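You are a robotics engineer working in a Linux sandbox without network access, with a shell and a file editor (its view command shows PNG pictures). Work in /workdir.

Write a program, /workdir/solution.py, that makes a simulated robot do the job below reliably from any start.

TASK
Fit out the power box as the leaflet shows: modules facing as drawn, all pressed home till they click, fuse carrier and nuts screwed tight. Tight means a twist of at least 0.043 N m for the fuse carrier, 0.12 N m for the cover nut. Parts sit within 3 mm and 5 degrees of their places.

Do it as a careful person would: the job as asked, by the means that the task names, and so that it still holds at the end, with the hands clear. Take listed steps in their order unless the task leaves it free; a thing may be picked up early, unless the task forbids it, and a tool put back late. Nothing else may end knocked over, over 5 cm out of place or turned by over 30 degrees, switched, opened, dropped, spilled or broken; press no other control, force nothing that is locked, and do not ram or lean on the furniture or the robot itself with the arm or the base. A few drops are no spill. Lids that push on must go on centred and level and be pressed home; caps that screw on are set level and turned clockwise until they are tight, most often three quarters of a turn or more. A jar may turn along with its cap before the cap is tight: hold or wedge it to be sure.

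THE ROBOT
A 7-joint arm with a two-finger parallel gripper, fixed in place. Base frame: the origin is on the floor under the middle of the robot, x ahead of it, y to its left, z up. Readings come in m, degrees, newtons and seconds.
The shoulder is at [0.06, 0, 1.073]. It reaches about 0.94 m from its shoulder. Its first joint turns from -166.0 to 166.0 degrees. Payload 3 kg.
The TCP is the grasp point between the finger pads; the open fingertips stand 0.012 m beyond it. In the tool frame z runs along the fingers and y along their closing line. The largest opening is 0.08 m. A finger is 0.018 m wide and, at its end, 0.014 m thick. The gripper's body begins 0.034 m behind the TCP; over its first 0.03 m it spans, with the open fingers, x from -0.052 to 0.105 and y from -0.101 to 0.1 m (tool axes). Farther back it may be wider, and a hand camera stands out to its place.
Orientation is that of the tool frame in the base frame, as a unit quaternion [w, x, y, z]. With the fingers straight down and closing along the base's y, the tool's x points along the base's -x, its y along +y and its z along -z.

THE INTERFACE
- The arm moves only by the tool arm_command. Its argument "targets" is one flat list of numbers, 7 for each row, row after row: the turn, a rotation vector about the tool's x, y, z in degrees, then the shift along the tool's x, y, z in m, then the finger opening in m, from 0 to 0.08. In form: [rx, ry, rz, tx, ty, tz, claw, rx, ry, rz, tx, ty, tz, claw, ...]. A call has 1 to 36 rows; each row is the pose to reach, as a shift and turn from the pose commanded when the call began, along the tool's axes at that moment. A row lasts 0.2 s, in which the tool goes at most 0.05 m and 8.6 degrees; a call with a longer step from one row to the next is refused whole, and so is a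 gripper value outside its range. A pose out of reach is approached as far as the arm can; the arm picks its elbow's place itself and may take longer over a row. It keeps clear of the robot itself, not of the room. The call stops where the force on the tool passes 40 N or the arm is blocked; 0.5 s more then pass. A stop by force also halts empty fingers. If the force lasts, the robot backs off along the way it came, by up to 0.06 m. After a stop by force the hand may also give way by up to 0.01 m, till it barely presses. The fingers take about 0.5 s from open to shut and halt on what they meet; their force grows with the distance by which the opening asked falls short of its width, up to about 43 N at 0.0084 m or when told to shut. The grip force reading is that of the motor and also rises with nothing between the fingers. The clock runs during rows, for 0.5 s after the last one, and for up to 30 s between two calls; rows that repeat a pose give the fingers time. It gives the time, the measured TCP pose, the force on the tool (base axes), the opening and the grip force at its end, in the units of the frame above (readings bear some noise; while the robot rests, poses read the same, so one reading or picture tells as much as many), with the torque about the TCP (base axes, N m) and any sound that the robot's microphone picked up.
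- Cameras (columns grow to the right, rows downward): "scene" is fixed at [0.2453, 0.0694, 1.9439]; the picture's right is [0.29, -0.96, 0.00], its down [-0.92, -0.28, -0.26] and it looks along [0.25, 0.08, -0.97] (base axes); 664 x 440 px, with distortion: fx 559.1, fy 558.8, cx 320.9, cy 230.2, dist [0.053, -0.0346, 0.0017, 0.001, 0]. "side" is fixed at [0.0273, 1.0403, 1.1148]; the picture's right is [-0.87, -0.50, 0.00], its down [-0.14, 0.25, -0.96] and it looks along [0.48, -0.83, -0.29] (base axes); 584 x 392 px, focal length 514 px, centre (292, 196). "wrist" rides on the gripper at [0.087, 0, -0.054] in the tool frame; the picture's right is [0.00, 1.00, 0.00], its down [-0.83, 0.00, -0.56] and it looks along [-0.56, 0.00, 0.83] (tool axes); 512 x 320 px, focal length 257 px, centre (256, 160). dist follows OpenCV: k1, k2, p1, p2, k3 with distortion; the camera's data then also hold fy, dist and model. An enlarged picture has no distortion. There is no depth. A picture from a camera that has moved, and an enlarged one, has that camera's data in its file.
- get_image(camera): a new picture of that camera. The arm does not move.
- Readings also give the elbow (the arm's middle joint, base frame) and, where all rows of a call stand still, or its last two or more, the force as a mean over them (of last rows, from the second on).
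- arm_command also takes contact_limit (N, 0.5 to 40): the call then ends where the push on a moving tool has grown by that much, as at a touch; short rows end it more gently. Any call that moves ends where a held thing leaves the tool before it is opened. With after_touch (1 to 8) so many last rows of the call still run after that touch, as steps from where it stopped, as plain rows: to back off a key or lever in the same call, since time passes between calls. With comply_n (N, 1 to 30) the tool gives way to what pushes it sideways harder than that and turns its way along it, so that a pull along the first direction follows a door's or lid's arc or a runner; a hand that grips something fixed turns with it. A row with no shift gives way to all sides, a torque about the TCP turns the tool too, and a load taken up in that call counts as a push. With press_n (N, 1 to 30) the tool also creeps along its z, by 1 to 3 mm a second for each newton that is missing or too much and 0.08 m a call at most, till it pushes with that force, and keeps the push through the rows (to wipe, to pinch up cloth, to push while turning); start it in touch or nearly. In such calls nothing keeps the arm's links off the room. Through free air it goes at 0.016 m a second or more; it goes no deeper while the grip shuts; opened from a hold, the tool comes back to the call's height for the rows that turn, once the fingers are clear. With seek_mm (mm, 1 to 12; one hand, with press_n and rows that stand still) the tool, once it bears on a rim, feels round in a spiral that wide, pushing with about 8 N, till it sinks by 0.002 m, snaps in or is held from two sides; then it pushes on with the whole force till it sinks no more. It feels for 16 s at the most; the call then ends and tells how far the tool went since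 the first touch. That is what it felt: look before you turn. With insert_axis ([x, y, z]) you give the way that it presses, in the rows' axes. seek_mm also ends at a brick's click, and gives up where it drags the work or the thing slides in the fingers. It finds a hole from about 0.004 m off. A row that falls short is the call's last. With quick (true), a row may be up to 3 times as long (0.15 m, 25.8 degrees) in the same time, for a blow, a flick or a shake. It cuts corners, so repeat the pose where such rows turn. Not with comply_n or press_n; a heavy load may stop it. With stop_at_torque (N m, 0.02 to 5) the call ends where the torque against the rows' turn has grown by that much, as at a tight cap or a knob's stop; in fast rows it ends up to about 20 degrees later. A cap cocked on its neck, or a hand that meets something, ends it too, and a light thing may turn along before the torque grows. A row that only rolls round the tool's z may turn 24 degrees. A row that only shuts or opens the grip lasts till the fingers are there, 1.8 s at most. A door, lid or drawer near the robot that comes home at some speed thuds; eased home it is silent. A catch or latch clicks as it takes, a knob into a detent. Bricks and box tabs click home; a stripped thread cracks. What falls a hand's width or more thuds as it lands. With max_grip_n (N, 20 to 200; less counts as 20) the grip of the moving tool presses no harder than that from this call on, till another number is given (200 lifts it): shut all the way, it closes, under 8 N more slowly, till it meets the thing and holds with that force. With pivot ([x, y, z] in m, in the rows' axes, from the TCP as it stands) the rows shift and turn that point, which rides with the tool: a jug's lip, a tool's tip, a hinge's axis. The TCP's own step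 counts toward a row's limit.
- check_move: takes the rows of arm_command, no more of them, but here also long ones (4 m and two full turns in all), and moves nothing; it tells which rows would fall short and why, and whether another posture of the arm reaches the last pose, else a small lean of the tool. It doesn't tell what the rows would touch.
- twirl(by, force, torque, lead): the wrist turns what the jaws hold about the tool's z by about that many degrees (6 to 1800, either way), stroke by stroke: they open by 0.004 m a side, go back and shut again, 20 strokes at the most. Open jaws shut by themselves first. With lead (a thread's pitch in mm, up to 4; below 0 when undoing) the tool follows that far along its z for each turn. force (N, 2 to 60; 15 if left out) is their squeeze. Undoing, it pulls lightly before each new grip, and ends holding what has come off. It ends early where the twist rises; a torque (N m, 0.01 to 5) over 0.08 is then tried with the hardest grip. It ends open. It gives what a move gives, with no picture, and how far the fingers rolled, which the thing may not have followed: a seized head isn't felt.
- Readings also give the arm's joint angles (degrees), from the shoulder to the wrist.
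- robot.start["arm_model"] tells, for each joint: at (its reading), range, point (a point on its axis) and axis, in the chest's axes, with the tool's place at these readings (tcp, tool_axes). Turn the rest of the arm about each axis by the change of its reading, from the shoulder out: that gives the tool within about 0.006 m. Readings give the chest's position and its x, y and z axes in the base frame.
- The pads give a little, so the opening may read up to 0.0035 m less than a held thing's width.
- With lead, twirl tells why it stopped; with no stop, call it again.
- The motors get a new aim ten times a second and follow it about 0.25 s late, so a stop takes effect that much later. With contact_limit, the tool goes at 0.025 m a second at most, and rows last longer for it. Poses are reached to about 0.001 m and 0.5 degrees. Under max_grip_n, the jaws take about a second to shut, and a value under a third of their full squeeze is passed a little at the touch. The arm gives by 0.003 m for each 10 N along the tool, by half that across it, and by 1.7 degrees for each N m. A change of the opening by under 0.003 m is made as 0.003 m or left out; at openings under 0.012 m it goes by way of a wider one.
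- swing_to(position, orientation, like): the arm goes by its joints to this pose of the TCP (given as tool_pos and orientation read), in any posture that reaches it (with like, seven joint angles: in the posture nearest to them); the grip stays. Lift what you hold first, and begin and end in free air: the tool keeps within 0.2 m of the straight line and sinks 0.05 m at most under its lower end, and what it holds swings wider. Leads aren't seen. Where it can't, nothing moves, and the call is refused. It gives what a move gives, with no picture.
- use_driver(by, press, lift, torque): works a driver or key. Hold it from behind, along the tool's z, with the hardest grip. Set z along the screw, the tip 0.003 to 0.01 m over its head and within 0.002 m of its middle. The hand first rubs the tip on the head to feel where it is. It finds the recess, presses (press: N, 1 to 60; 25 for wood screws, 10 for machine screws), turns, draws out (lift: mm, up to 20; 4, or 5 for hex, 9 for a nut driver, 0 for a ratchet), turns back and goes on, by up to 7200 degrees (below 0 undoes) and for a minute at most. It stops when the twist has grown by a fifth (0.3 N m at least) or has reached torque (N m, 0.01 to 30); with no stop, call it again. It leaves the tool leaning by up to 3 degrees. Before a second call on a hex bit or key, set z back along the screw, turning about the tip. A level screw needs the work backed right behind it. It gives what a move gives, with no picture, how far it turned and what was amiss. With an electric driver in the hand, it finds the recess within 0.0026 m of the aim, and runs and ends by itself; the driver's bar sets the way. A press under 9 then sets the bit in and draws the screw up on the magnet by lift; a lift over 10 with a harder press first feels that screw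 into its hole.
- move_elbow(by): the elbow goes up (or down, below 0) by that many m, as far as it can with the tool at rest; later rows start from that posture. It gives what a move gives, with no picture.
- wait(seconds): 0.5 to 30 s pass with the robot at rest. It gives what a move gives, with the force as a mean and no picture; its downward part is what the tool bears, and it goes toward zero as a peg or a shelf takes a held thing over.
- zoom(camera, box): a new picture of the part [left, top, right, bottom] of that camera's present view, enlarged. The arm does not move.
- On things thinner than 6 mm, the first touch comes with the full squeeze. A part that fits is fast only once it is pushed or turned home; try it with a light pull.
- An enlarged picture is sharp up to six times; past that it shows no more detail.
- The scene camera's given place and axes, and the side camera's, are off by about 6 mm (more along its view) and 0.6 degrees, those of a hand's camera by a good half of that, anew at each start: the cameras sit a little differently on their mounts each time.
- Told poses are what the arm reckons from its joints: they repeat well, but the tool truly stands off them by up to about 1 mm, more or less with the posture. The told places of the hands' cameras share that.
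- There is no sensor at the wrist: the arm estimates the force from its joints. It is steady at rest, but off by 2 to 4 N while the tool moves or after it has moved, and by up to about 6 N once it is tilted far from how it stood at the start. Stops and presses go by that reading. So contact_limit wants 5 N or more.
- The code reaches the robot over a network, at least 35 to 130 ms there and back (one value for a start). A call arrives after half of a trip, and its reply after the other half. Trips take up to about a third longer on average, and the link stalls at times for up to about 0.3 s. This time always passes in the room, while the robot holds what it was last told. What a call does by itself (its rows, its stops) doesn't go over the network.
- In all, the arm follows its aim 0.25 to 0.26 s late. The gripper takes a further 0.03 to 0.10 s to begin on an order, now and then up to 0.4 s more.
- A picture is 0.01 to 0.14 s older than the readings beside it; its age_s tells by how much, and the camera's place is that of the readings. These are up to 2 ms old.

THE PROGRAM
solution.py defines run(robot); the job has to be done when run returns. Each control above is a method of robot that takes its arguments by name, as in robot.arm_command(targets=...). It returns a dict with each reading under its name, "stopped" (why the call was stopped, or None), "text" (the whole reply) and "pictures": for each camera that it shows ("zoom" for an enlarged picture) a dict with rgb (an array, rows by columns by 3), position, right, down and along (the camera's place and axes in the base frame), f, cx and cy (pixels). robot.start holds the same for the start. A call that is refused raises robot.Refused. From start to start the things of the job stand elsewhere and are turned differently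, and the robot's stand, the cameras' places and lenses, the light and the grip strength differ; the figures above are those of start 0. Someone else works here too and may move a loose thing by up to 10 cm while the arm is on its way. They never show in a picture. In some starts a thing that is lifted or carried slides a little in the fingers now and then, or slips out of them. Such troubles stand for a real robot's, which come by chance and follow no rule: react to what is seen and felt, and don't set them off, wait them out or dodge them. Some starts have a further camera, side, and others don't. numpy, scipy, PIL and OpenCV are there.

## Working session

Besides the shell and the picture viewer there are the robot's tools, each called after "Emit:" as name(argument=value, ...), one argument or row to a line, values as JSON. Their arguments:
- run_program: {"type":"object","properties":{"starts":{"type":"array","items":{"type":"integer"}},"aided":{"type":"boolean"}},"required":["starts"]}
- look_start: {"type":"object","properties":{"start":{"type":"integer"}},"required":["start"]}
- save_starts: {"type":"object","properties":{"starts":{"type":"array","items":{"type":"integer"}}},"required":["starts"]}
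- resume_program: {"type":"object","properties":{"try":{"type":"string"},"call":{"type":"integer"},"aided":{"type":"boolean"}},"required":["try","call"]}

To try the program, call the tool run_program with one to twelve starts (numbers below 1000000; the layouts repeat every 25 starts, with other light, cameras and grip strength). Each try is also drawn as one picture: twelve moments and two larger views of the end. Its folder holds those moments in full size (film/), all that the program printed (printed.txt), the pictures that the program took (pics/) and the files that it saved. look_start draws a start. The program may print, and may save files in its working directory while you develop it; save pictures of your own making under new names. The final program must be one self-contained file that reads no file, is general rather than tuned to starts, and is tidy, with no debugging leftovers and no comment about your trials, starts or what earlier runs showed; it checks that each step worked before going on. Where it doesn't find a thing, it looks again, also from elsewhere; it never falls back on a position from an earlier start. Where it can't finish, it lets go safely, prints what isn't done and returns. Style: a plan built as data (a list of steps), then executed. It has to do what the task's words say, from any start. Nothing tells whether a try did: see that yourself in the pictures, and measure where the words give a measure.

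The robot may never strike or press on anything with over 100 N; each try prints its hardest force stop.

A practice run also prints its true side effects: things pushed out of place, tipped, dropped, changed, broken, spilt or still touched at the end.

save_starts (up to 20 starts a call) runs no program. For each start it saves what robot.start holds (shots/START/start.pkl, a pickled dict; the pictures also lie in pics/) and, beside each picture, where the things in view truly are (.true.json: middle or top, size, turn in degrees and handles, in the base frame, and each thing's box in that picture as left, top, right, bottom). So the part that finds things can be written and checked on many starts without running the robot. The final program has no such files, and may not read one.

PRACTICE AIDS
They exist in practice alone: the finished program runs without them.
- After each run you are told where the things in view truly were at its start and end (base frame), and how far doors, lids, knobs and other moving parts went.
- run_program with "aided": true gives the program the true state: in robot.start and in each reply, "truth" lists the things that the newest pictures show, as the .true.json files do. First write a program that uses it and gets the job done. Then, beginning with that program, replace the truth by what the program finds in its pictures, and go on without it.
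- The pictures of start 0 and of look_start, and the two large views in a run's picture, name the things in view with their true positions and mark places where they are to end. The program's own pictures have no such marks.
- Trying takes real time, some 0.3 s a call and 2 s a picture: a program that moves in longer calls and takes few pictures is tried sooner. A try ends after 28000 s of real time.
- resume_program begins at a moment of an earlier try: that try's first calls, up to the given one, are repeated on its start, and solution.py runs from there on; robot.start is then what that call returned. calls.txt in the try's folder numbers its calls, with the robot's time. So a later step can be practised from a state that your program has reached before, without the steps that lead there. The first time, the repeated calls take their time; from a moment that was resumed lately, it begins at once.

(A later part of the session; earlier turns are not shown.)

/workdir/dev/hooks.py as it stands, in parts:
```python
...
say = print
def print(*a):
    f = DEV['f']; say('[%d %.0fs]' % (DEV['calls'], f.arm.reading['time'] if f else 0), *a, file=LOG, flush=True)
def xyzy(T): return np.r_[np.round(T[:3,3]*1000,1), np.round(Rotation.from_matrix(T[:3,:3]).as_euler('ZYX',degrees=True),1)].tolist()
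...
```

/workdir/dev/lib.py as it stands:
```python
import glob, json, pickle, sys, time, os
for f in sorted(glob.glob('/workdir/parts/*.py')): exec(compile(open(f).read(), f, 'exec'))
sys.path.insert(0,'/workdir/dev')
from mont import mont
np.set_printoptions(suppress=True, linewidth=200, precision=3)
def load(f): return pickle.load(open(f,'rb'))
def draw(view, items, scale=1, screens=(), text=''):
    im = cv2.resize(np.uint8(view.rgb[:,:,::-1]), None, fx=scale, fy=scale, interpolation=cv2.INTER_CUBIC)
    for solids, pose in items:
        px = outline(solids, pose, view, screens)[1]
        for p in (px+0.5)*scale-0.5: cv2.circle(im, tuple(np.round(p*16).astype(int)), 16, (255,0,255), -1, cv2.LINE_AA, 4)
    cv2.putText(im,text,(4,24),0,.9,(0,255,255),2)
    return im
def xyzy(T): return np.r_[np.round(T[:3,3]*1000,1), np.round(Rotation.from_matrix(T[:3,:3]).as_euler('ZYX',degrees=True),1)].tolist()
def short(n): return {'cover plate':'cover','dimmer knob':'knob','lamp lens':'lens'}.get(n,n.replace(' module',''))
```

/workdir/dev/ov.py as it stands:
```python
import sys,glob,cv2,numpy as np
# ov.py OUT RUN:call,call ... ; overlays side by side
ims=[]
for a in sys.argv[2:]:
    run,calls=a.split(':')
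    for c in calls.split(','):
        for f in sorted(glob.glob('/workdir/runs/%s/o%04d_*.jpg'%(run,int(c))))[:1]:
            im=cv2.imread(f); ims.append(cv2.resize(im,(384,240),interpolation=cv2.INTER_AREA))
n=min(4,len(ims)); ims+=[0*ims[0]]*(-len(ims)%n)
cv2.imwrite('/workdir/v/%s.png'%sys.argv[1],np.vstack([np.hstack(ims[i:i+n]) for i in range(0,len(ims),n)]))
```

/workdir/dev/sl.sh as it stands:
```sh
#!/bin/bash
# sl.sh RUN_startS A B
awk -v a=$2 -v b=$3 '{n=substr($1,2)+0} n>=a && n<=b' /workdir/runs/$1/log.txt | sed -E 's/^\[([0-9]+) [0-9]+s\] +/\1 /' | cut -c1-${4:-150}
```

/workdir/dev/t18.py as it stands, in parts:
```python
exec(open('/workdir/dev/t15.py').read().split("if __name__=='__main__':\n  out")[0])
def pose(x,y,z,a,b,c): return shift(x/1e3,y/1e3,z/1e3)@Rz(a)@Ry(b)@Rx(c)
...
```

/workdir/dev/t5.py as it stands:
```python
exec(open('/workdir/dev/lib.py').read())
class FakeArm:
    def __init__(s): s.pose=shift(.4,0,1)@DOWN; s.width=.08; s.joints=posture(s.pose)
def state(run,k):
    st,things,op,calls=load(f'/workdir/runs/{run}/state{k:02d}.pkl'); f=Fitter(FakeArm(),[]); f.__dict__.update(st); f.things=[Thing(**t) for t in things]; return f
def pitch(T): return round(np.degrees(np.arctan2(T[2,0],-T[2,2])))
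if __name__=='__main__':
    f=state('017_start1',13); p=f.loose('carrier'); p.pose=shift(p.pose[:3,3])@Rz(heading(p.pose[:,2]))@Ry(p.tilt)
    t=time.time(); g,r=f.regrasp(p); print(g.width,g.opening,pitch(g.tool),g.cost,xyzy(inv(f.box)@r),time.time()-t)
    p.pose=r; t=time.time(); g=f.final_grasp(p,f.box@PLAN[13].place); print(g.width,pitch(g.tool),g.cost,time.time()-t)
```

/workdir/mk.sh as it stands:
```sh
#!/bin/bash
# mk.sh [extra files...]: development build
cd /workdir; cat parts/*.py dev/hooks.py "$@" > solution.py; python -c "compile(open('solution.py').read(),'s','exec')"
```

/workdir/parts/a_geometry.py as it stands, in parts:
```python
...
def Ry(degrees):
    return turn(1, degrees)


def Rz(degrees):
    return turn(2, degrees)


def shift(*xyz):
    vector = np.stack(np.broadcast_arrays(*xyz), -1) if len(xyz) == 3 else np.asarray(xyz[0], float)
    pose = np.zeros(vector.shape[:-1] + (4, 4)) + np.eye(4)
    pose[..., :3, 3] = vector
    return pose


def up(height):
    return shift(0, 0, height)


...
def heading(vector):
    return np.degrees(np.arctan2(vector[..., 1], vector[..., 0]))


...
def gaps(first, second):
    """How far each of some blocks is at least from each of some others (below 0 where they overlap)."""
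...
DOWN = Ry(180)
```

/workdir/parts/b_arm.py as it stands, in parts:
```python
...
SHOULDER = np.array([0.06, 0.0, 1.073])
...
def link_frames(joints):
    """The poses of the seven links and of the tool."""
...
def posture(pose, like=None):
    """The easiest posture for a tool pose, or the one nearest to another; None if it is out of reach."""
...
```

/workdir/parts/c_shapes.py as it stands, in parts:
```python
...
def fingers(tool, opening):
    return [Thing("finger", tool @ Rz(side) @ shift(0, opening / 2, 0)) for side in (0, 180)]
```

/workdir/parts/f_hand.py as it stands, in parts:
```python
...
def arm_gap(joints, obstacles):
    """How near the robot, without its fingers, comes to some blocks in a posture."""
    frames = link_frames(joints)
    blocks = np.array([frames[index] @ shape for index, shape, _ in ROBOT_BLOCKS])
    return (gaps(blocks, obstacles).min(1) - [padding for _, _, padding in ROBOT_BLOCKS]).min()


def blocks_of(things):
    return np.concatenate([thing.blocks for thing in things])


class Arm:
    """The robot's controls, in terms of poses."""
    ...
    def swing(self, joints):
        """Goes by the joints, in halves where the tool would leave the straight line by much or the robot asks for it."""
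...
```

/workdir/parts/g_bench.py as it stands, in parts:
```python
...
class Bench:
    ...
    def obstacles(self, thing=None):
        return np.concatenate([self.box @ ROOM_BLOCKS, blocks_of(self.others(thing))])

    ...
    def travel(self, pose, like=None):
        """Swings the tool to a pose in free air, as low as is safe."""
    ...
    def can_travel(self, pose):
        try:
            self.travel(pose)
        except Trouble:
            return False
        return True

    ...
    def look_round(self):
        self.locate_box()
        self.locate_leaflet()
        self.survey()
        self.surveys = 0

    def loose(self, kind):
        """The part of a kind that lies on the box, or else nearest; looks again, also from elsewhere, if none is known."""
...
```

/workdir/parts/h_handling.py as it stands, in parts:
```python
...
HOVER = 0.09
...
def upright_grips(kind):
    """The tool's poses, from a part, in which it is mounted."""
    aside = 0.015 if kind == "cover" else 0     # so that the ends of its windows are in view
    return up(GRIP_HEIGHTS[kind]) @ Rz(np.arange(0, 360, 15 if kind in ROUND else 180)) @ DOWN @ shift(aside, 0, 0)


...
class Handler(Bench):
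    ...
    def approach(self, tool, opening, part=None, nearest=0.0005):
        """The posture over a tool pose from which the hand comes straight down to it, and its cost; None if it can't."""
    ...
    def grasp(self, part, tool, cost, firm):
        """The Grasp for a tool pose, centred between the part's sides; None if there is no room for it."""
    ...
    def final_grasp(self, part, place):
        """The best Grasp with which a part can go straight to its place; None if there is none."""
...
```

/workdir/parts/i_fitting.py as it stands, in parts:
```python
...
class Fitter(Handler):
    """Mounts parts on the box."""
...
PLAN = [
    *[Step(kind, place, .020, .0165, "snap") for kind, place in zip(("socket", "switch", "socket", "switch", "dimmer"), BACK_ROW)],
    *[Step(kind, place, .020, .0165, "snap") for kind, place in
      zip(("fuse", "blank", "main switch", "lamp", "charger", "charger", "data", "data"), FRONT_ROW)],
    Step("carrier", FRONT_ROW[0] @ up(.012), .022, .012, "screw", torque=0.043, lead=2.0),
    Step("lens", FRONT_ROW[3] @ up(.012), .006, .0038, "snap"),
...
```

```bash
cd /workdir && dev/sl.sh 040_start11 0 43 150 | cut -c1-140 | head -40; cat > dev/t20.py <<'E'
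exec(open('/workdir/dev/t5.py').read().split("if __name__")[0])
f=state('040_start11',0); p=f.loose('socket'); print(xyzy(f.box))
for t in f.things[:3]: print(t.kind,xyzy(inv(f.box)@t.pose))
place=f.box@PLAN[0].place
for g in upright_grips('socket'):
    tool=place@g; j=posture(tool); a=posture(up(HOVER)@tool,j); ob=f.obstacles(p)
    print(j,a,arm_gap(j,ob),arm_gap(a,ob),gaps(blocks_of(fingers(tool,.053)),ob[1:]).min(), f.approach(up(.001)@tool,.053))
print(f.final_grasp(p,place))
E
OMP_NUM_THREADS=1 python dev/t20.py
```

```text
12 box [493.2, -0.6, 785.2, -90.1, -0.1, 0.0] mount [1.6, -0.4, 0.7, 0.1, -0.0, -0.0]
18 saw cover 32586 [292.8, 76.1, -45.0, 173.4, -0.1, 0.0] 
18 saw rack 35815 [324.4, -143.6, -17.0, -171.9, -0.1, 0.0] 
19 saw nut 1015 [413.9, -131.0, -17.1, 90.1, 0.0, 0.0] 
20 saw nut 1037 [369.4, -137.6, -17.0, 90.1, 0.0, 0.0] 
21 saw lens 788 [280.0, -150.0, -17.0, 90.0, 0.1, 0.1] 
22 saw knob 1028 [235.3, -156.3, -16.9, 89.9, 0.0, 0.1] 
23 saw data 8116 [57.4, -185.2, -34.1, -166.6, -81.0, 0.2] 
24 saw lamp 5157 [33.1, 127.1, -34.3, 44.1, 81.1, -0.0] 
25 saw fuse 2765 [-65.8, -168.1, -33.6, -158.7, 89.3, -155.0] 
26 saw carrier 1194 [109.2, -188.2, -36.7, 15.7, 89.0, 178.8] 
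29 saw charger 5771 [-284.9, -100.6, -33.8, -106.8, 81.0, -0.3] 
30 saw charger 4725 [-199.6, -48.7, -33.7, 58.8, 82.3, 4.1] 
31 saw data 4554 [-111.5, 113.3, -34.1, -151.4, -81.2, 0.2] 
32 saw socket 5611 [-312.9, 5.1, -24.7, -162.3, 0.1, -0.1] 
33 saw switch 3600 [-420.7, -55.9, -33.7, -61.3, -81.0, -0.5] 
34 saw socket 5899 [-200.0, -170.8, -24.7, 124.3, 0.0, -0.1] 
35 saw switch 3248 [-199.5, 124.9, -34.0, 34.4, -80.9, 0.0] 
36 saw lens -498 [151.5, 30.1, -38.4, -151.1, 89.9, -121.6] REJECTED
37 saw blank 2381 [-224.8, 48.7, -33.9, -44.3, 81.0, -0.1] 
38 saw lens -32 [129.9, 3.8, -38.4, -144.7, 89.9, -146.3] REJECTED
41 saw main switch 5555 [-491.5, -124.6, -33.6, 18.4, -81.0, -0.0] 
42 saw dimmer 5540 [-538.8, 13.8, -24.5, -55.0, 0.1, -0.1] 
43 saw knob -16 [-295.7, 280.1, -33.2, -135.0, 89.9, 45.0] REJECTED
43 SURVEY () missing []
43 STEP 0 socket real 158
[493.2, -0.6, 785.2, -90.1, -0.1, 0.0]
box [0.0, -0.0, 0.0, 0.0, 0.0, -0.0]
leaflet [-105.0, 185.0, -45.0, -2.0, 0.1, 60.0]
easel [-105.0, 185.0, -45.0, -2.0, 0.1, -0.0]
[ 36.483  22.521 -24.286 139.873  25.491  21.311  80.   ] [ 39.183   7.255 -30.233 141.832   6.765  32.041  93.5  ] 0.02649999999932962 0.11649993409031248 0.0014999999999333047 (array([ 39.839,   7.143, -30.895, 141.821,   6.764,  32.193,  93.5  ]), np.float64(1.312267646651069))
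[  9.007  20.033  -0.662 140.915   0.503  19.024 -82.   ] [ 11.274   6.239  -2.963 141.906   0.492  31.834 -82.   ] 0.026499999999329855 0.11649993409031248 0.0014999999999333047 (array([ 11.349,   6.1  ,  -3.04 , 141.895,   0.491,  31.985, -82.   ]), np.float64(1.0575769021997994))
None
```

```bash
cd /workdir && cat >> dev/t20.py <<'E'
print('---')
for pose in (p.pose, f.box@shift(-.2,-.15,-.025)@Rz(95.2)):
    p.pose=pose; frame=shift(p.pose[:3,3])@Rz(heading(p.pose[:,0]))
    for tool in frame@upright_grips('socket'):
        j=posture(tool); a=None if j is None else posture(up(HOVER)@tool,j); ob=f.obstacles(p)
        print(j,a, j is not None and arm_gap(j,ob), f.grasp(p,tool,0,True) is not None)
E
OMP_NUM_THREADS=1 python dev/t20.py | sed -n '/---/,$p'
```

```text
---
[106.301  26.187 -50.969 157.979  77.048  20.594 -52.   ] None 0.018694680843341447 False
[ -35.323   28.376   53.931  157.746  -79.063   23.033 -121.   ] None 0.018694680638218764 False
[ 78.828  18.696 -30.009 157.954  58.497  10.838 -13.   ] None 0.034911475366948136 False
[ -10.253   19.098   31.491  157.756  -59.797   11.406 -106.   ] None 0.03491147536694794 False
```

```bash
cd /workdir && cat runs/029_*/log.txt runs/03[024]_*/log.txt runs/040_*/log.txt | grep -E "try [0-9]+: .*(left the)" | sed -E 's/^\[[0-9]+ [0-9]+s\] //; s/,.*//' | sort | uniq -c | sort -rn | tr '\n' ';'; cat > dev/_x.py <<'E'
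def dev_run(robot):
    globals()['FOLD'] = 180
    f = Fitter(Arm(robot), [s.kind for s in PLAN]); arm = f.arm; f.look_round(); rng = np.random.default_rng(0); out = []
    while len(out) < 220:
        az = rng.uniform(-50, 50)
        pose = shift(*SHOULDER[:2], 0) @ Rz(az) @ shift(rng.uniform(.2, .42), 0, rng.uniform(.85, .88)) @ Rz(rng.uniform(0, 360)) @ DOWN @ Ry(rng.choice([0, 0, 0, 15, -15, 25, -25, 35, -35, 45, 52, 60]))
        j = posture(pose)
        if j is None or j[3] < 157 or arm_gap(j, f.obstacles()) < .02: continue
        pre = j.copy(); pre[3] = 150
        if link_frames(pre)[-1][2, 3] < .85 or arm_gap(pre, f.obstacles()) < .02 or not f.can_travel(link_frames(pre)[-1]) : continue
        try: f.travel(link_frames(pre)[-1], pre)
        except Trouble: continue
        try: arm.swing(j); ok = 1
        except Trouble as e: ok = 0
        out.append((ok, j, arm.joints)); f.refused = []
        try: arm.swing(pre)
        except Trouble: pass
    pickle.dump(out, open('fold.pkl', 'wb')); say(len(out), sum(o[0] for o in out))
E
./mk.sh dev/_x.py; python dev/ov.py a 040_start22:317 040_start8:909,936 040_start14:1094
```

```text
     14 switch;     13 charger;     11 data;      7 main switch;      6 socket;      5 fuse;      4 blank;      3 dimmer;      1 lamp;      1 cover;      1 carrier;
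```

Emit:
run_program(
  starts=[11],
)

```text
start 11: the program ran to its end; ended at 2121 s after 1186 calls; force stops 0; side effects: none; picture: runs/041_start11/film.png
truly, at the start (base frame, m): cover plate middle [0.568, -0.292, 0.753], turned 83.0 degrees; socket module middle [0.322, 0.2, 0.756], turned 34.0 degrees; switch module middle [0.619, 0.197, 0.75], turned -56.0 degrees; socket module middle [0.498, 0.313, 0.756], turned 108.0 degrees; switch module middle [0.435, 0.42, 0.75], turned -152.0 degrees; dimmer module middle [0.507, 0.539, 0.76], turned -145.0 degrees; fuse module middle [0.325, 0.071, 0.751], turned 86.0 degrees; blank module middle [0.545, 0.227, 0.75], turned 46.0 degrees; main switch module middle [0.369, 0.489, 0.75], turned -72.0 degrees; lamp module middle [0.619, -0.032, 0.751], turned 134.0 degrees; charger module middle [0.396, 0.284, 0.75], turned -16.0 degrees; charger module middle [0.441, 0.202, 0.75], turned 145.0 degrees; data module middle [0.604, 0.115, 0.75], turned 119.0 degrees; data module middle [0.307, -0.053, 0.75], turned 104.0 degrees; dimmer knob middle [0.336, -0.235, 0.776], turned -172.0 degrees; lamp lens middle [0.343, -0.28, 0.774], turned -172.0 degrees
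truly, at the end (base frame, m): cover plate middle [0.568, -0.292, 0.753], turned 83.0 degrees; socket module middle [0.322, 0.2, 0.756], turned 34.0 degrees; switch module middle [0.619, 0.197, 0.75], turned -56.0 degrees; socket module middle [0.498, 0.313, 0.756], turned 108.0 degrees; switch module middle [0.435, 0.42, 0.75], turned -152.0 degrees; dimmer module middle [0.507, 0.539, 0.76], turned -145.0 degrees; fuse module middle [0.325, 0.071, 0.751], turned 86.0 degrees; blank module middle [0.545, 0.227, 0.75], turned 46.0 degrees; main switch module middle [0.369, 0.489, 0.75], turned -72.0 degrees; lamp module middle [0.619, -0.032, 0.751], turned 134.0 degrees; charger module middle [0.396, 0.284, 0.75], turned -16.0 degrees; charger module middle [0.441, 0.202, 0.75], turned 145.0 degrees; data module middle [0.604, 0.115, 0.75], turned 119.0 degrees; data module middle [0.307, -0.053, 0.75], turned 104.0 degrees; dimmer knob middle [0.336, -0.235, 0.776], turned -172.0 degrees; lamp lens middle [0.343, -0.28, 0.774], turned -172.0 degrees
220 202
```

View /workdir/v/a.png

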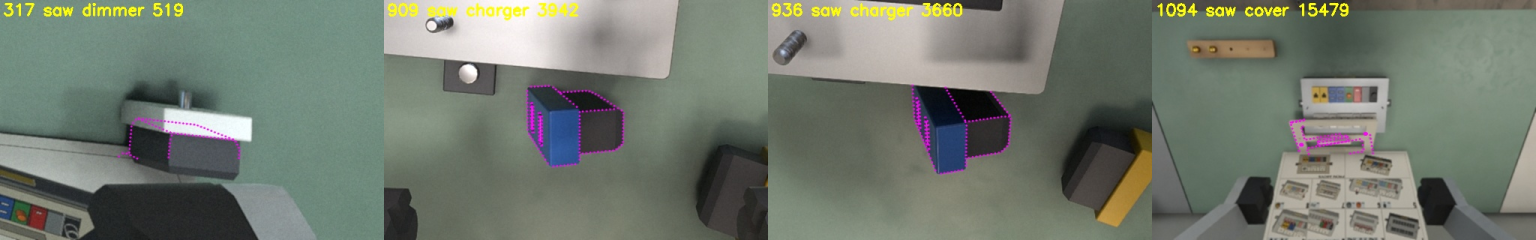

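```bash
cd /workdir && cat > dev/t20.py <<'E'
exec(open('/workdir/dev/t15.py').read().split("if __name__")[0].replace("exec(open('/workdir/dev/t5.py').read().split(\"","") if 0 else open('/workdir/dev/t5.py').read().split("if __name__")[0])
out=load('/workdir/runs/041_start11/fold.pkl')
np.set_printoptions(precision=0)
bad=[(j,a) for ok,j,a in out if not ok or abs(a-j).max()>8]
for ok,j,a in sorted(out,key=lambda o:o[1][3]):
    if not ok or abs(a-j).max()>8: print(ok,j,a if ok else '')
import matplotlib; matplotlib.use('Agg'); import matplotlib.pyplot as P
for ok,j,a in out: P.plot(j[4],j[3],'g.' if ok and abs(a-j).max()<=8 else 'b+' if ok else 'rx')
P.savefig('/workdir/v/a.png',dpi=90)
E
OMP_NUM_THREADS=1 python dev/t20.py; dev/sl.sh 040_start8 909 913; dev/sl.sh 040_start8 936 940
```

```text
1 [  8.  -2.   0. 157.   0.  25. -33.] [ 23.  -2. -15. 157.  -2.  25. -32.]
1 [  10.    1.   -1.  157.  104.    8. -120.] [  -3.    1.   12.  157.  103.    8. -120.]
1 [  34.    0.   -1.  158.    0.   21. -105.] [  21.    0.   12.  159.   -0.   21. -104.]
1 [  29.   -1.    0.  159.   73.   21. -122.] [   8.   -1.   21.  159.   73.   21. -123.]
1 [-55.   2.   0. 159.  24.  69.  10.] [-70.   2.  14. 160.  24.  68.  10.]
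1 [ -87.    7.   31.  159. -134.  -29. -148.] [ -79.    6.   23.  160. -132.  -30. -151.]
1 [-36.  -2.   2. 160. 141.  26.  20.] [-24.  -2. -10. 160. 141.  25.  19.]
1 [ 20.  -2.   0. 160.   0.  22.  50.] [  5.  -2.  16. 160.   1.  21.  50.]
1 [-26.  -3.  -0. 160.  46.  48.  29.] [-17.  -3.  -9. 160.  45.  47.  29.]
1 [ -52.    2.   -9.  161. -150.  -28. -147.] [ -42.    2.  -19.  161. -150.  -28. -148.]
1 [-36.  -2.   0. 161.   0.  21. -22.] [-28.  -2.  -8. 161.  -1.  21. -22.]
1 [ 10.  -2.  -1. 161. -59.  61. -23.] [ 18.  -2.  -9. 161. -59.  61. -23.]
1 [   4.    2.   -1.  161. -136.   47.  -13.] [  14.    2.  -10.  162. -136.   47.  -13.]
1 [-40.   4.   6. 162. -43.  -0.  41.] [-30.   3.  -3. 162. -38.  -1.  37.]
1 [ 64.  -2.  -7. 162. 146. -27. -48.] [ 49.  -2.   9. 162. 147. -27. -48.]
1 [  9.   1.  -2. 163. -68.  65. -18.] [ 28.   1. -20. 163. -69.  65. -17.]
1 [ 37.  -1.  -0. 165. -60.   3.  70.] [ 24.  -1.  13. 165. -61.   3.  72.]
1 [-36.  -3.  -1. 165. 141.  37.  14.] [-27.  -3. -10. 165. 140.  37.  14.]
1 [ 69.  -0.   5. 165. -66.  65. -16.] [ 55.  -1.  19. 166. -66.  65. -16.]
0 [ -94.  -43.   74.  167. -137.  -25. -146.] 
0 [  89.  -49.  -77.  167.  -68.   68. -181.] 
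0 [-38.   9.  83. 167. -98.  67. -14.] 
0 [  73.   44.  -81.  168. -142.   22.   36.] 
0 [ -55.  -42.   74.  169. -120.  -11.    4.] 
0 [107. -43. -76. 170. -66.  46. -60.] 
0 [ 92. -40. -75. 170. -64.  44. -14.] 
0 [   1.  -11.  -75.  170. -137.  -21.   42.] 
0 [ 78.  20. -84. 170. 132.  -6. -50.] 
0 [  27.  -11.  -51.  170.  -76.    8. -106.] 
0 [ 89. -35. -73. 170. -61.  39. -58.] 
0 [ -78.    7.   69.  170. -127.  -22.   24.] 
0 [ 39. -32. -78. 170. -64.  36.  -2.] 
0 [ 41. -33. -86. 170. 150.  21. -28.] 
1 [ -19.  -15.   -9.  170.  152.  -11. -140.] [ -13.  -16.  -10.  172.  141.  -12. -126.]
0 [130.  26. -63. 170. 131. -14. -24.] 
0 [-123.   33.   79.  170. -144.   -5.   53.] 
0 [  71.  -18.  -39.  170.  159.  -12. -188.] 
0 [ 65. -57. -78. 170. -72.  60.  74.] 
909 saw charger 3942 [-147.3, -45.6, -23.3, -174.9, -0.3, 74.0] 
911 touch short by 0.1 [-1.4 -2.2  1. ]
912 charger, try 2: the jaws missed the charger
912 WITHDRAW None 0.032 [-148.6, -48.5, -21.6, 4.9, -24.9, 180.0]
912 ease [-1.3 -1.5  1.9] [-1.3 -1.5  1.9] 0.0
936 saw charger 3661 [-147.5, -51.6, -23.2, -175.2, -0.2, 74.0] 
938 touch short by -0.5 [-0.7 -0.8  0.3]
939 charger, try 3: the jaws missed the charger
939 WITHDRAW None 0.0322 [-147.3, -54.9, -21.8, 4.7, 0.1, -179.8]
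939 ease [-0.7 -0.9  0.3] [-0.7 -0.9  0.3] 0.0Traceback (most recent call last):
  File "/workdir/dev/t20.py", line 7, in <module>
    import matplotlib; matplotlib.use('Agg'); import matplotlib.pyplot as P
    ^^^^^^^^^^^^^^^^^
ModuleNotFoundError: No module named 'matplotlib'
```

```bash
cd /workdir; ls; ls parts dev runs; wc -l parts/*; cat mk.sh
```

```text
dev
mk.sh
parts
pics
runs
shots
solution.py
start0
v
dev:
_resume.py
_x.py
base.py
boxes.pkl
cal0.pkl
collect.py
cr.py
cs.py
ed.py
g1.py
h1.py
hooks.py
kin_test.py
lib.py
m1.py
m2.py
m3.py
m4.py
m5.py
m6.py
mont.py
ov.py
px.py
r1.py
r2.py
r3.py
r4.py
res.py
s1.py
sl.sh
sm.sh
t1.py
t10.py
t11.py
t12.py
t13.py
t14.py
t15.py
t16.py
t17.py
t18.py
t19.py
t2.py
t20.py
t21.py
t3.py
t4.py
t5.py
t6.py
t7.py
t8.py
t9.py
tools.py
truthfits.pkl
vis.py
x1.py
x2.py
x3.py
x4.py
x5.py
x6.py

parts:
a_geometry.py
b_arm.py
c_shapes.py
d_vision.py
e_recognise.py
f_hand.py
g_bench.py
h_handling.py
i_fitting.py

runs:
017_start1
018_start1
019_start1
029_start13
029_start16
029_start18
029_start19
029_start20
029_start21
029_start22
029_start24
030_start41
030_start42
030_start43
030_start44
030_start45
030_start46
030_start47
030_start48
030_start49
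030_start50
030_start51
030_start52
031_start41
032_start53
032_start54
032_start55
032_start56
032_start57
032_start58
032_start59
032_start60
032_start61
032_start62
032_start63
032_start64
033_start54
034_start65
034_start66
034_start67
034_start68
034_start69
034_start70
034_start71
034_start72
034_start73
034_start74
034_start75
034_start79
035_start68
036_start68
037_start68
038_start68
039_start73
040_start1
040_start11
040_start14
040_start17
040_start22
040_start3
040_start5
040_start8
041_start11
  107 parts/a_geometry.py
   61 parts/b_arm.py
  172 parts/c_shapes.py
  167 parts/d_vision.py
  232 parts/e_recognise.py
  129 parts/f_hand.py
  275 parts/g_bench.py
  321 parts/h_handling.py
  216 parts/i_fitting.py
 1680 total
#!/bin/bash
# mk.sh [extra files...]: development build
cd /workdir; cat parts/*.py dev/hooks.py "$@" > solution.py; python -c "compile(open('solution.py').read(),'s','exec')"
```

```bash
cd /workdir; cat parts/a_*.py parts/b_*.py
```

```text
"""Fits out the power box: finds the parts with the wrist camera, stands them up and mounts them in the leaflet's order.

Poses are 4 x 4 matrices in the base frame. Lengths are in m, those of shapes in mm, angles in degrees.
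"""
from copy import copy
from dataclasses import dataclass
from itertools import product

import cv2
import numpy as np
from numpy.linalg import inv, norm
from scipy.optimize import least_squares
from scipy.spatial.transform import Rotation


class Trouble(Exception):
    """A try at a step went wrong; the step may be tried again."""


class Refusal(Trouble):
    """The robot refused a call."""


# ---------------------------------------------------------------- geometry

def turn(axis, degrees):
    angle = np.radians(np.asarray(degrees, float))
    i, j = (axis + 1) % 3, (axis + 2) % 3
    pose = np.zeros(angle.shape + (4, 4)) + np.eye(4)
    pose[..., i, i] = pose[..., j, j] = np.cos(angle)
    pose[..., j, i], pose[..., i, j] = np.sin(angle), -np.sin(angle)
    return pose


def Rx(degrees):
    return turn(0, degrees)


def Ry(degrees):
    return turn(1, degrees)


def Rz(degrees):
    return turn(2, degrees)


def shift(*xyz):
    vector = np.stack(np.broadcast_arrays(*xyz), -1) if len(xyz) == 3 else np.asarray(xyz[0], float)
    pose = np.zeros(vector.shape[:-1] + (4, 4)) + np.eye(4)
    pose[..., :3, 3] = vector
    return pose


def up(height):
    return shift(0, 0, height)


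def apply(pose, points):
    return np.asarray(points) @ pose[:3, :3].T + pose[:3, 3]


def unit(vectors):
    return vectors / (norm(vectors, axis=-1, keepdims=True) + 1e-12)


def motion(six):
    """The pose for a shift and a rotation vector (radians)."""
    pose = shift(six[:3])
    pose[:3, :3] = Rotation.from_rotvec(six[3:]).as_matrix()
    return pose


def change(start, end):
    """The shift and rotation vector that lead from one pose to another, in the axes of the first."""
    step = inv(start) @ end
    return np.r_[step[:3, 3], Rotation.from_matrix(step[:3, :3]).as_rotvec()]


def apart(start, end):
    """The distance and the angle between two poses."""
    six = change(start, end)
    return norm(six[:3]), np.degrees(norm(six[3:]))


def heading(vector):
    return np.degrees(np.arctan2(vector[..., 1], vector[..., 0]))


def block(low, high):
    """A box between two corners (mm), as a matrix that maps the cube from -1 to 1 onto it."""
    low, high = np.array(low) / 1000, np.array(high) / 1000
    return shift((low + high) / 2) @ np.diag([*abs(high - low) / 2, 1])


def gaps(first, second):
    """How far each of some blocks is at least from each of some others (below 0 where they overlap)."""
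    a, b = np.broadcast_arrays(first[:, None], second[None])
    edges = np.concatenate([a[..., :3, :3], b[..., :3, :3]], -1).swapaxes(-1, -2)
    faces = unit(edges)
    crossed = np.cross(faces[..., :3, None, :], faces[..., None, 3:, :]).reshape(*a.shape[:2], 9, 3)
    axes = np.concatenate([faces, unit(crossed + 1e-9)], -2)
    apart = abs(axes @ (a - b)[..., :3, 3:])[..., 0]
    return (apart - abs(axes @ edges.swapaxes(-1, -2)).sum(-1)).max(-1)


DOWN = Ry(180)


# ---------------------------------------------------------------- the arm

SHOULDER = np.array([0.06, 0.0, 1.073])
LINKS = [shift(a, 0, 0) @ Rx(twist) @ shift(0, 0, d) for a, d, twist in
         [(0, 0, 0), (0, 0, -90), (0, .316, 90), (.0825, 0, 90), (-.0825, .384, -90), (0, 0, 90), (.088, 0, 90)]]
FLANGE = shift(0, 0, .207) @ Rz(135)
SIGN, ZERO = np.array([1, 1, 1, -1, 1, -1, 1]), np.array([0, 0, 0, 0, 0, 180, 45])
LIMITS = np.array([[-164, 164], [-99, 99], [-164, 164], [6, 174], [-164, 164], [-33, 179], [-209, 119]])
REAR = -0.045       # the robot doesn't let its elbow go everywhere behind this x
FOLD = 158          # with the elbow bent farther, the wrist comes too near to the shoulder
CAMERA = shift(.087, 0, -.054) @ Ry(-34.2) @ Rz(90)


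def link_frames(joints):
    """The poses of the seven links and of the tool."""
    frames, pose = [], shift(SHOULDER)
    for link, spin in zip(LINKS, Rz(joints * SIGN + ZERO)):
        pose = pose @ link @ spin
        frames.append(pose)
    return np.array(frames + [pose @ FLANGE])


def postures(pose, last):
    """The sets of joint angles that give this tool pose with the last joint at one of some angles."""
    q7 = last + ZERO[6]
    wrist = pose @ inv(FLANGE) @ Rz(-q7) @ inv(LINKS[6])
    reach = np.einsum("nij,ni->nj", wrist[:, :3, :3], wrist[:, :3, 3] - SHOULDER)
    upper, fore = np.hypot(.316, .0825), np.hypot(.384, .0825)
    bend = ((reach ** 2).sum(1) - upper ** 2 - fore ** 2) / (2 * upper * fore)
    q4 = -np.arctan2(.0825, .316) - np.arctan2(.0825, .384) - np.arccos(np.clip(bend, -1, 1))
    across = .0825 * np.cos(q4) + .316 * np.sin(q4) - .0825
    along = .316 * np.cos(q4) - .0825 * np.sin(q4) + .384
    i = np.tile(np.flatnonzero((abs(bend) < 1) & (abs(reach[:, 2]) < abs(across))), 2)
    q5 = np.arcsin(reach[i, 2] / across[i])
    q5[len(i) // 2:] = np.pi - q5[len(i) // 2:]
    q6 = np.arctan2(along[i], across[i] * np.cos(q5)) - np.arctan2(reach[i, 1], reach[i, 0])
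    q4, q5, q6 = np.degrees([q4[i], q5, q6])
    arm = wrist[i] @ Rz(-q6) @ Rx(-90) @ Rz(-q5) @ Rx(90) @ Rz(-q4) @ Rx(-90)
    q1, q2, q3 = heading(arm[:, :, 2]), np.degrees(np.arccos(np.clip(arm[:, 2, 2], -1, 1))), heading(arm[:, 2, :2] * [-1, 1])
    angles = np.vstack([np.c_[q1, q2, q3, q4, q5, q6, q7[i]], np.c_[q1 + 180, -q2, q3 + 180, q4, q5, q6, q7[i]]])
    middle = LIMITS.mean(1)
    joints = ((angles - ZERO) * SIGN - middle + 180) % 360 - 180 + middle
    elbow_ahead = np.tile(SHOULDER[0] + arm[:, 0, :3] @ [.0825, 0, .316], 2) > REAR + 0.015
    return joints[elbow_ahead & (joints[:, 3] < FOLD) & ((joints > LIMITS[:, 0] + 4) & (joints < LIMITS[:, 1] - 4)).all(1)]


def strain(joints):
    """How awkward a posture is: joints near their limits, the elbow or the wrist turned aside."""
    share = (joints - LIMITS.mean(1)) / (np.ptp(LIMITS, axis=1) / 2)
    return (share ** 8).sum(-1) + 2 * share[..., 2] ** 2 + share[..., 4] ** 2


def posture(pose, like=None):
    """The easiest posture for a tool pose, or the one nearest to another; None if it is out of reach."""
    options = postures(pose, np.arange(-205, 116, 1.5))
    if len(options) and abs(options[:, 1]).min() < 3:       # the first and third joints are nearly in line and change fast
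        options = np.vstack([options, postures(pose, options[abs(options[:, 1]).argmin(), 6] + np.arange(-3, 3, 0.03))])
    if len(options):
        return options[np.argmin(strain(options) if like is None else norm(options - like, axis=1))]
```

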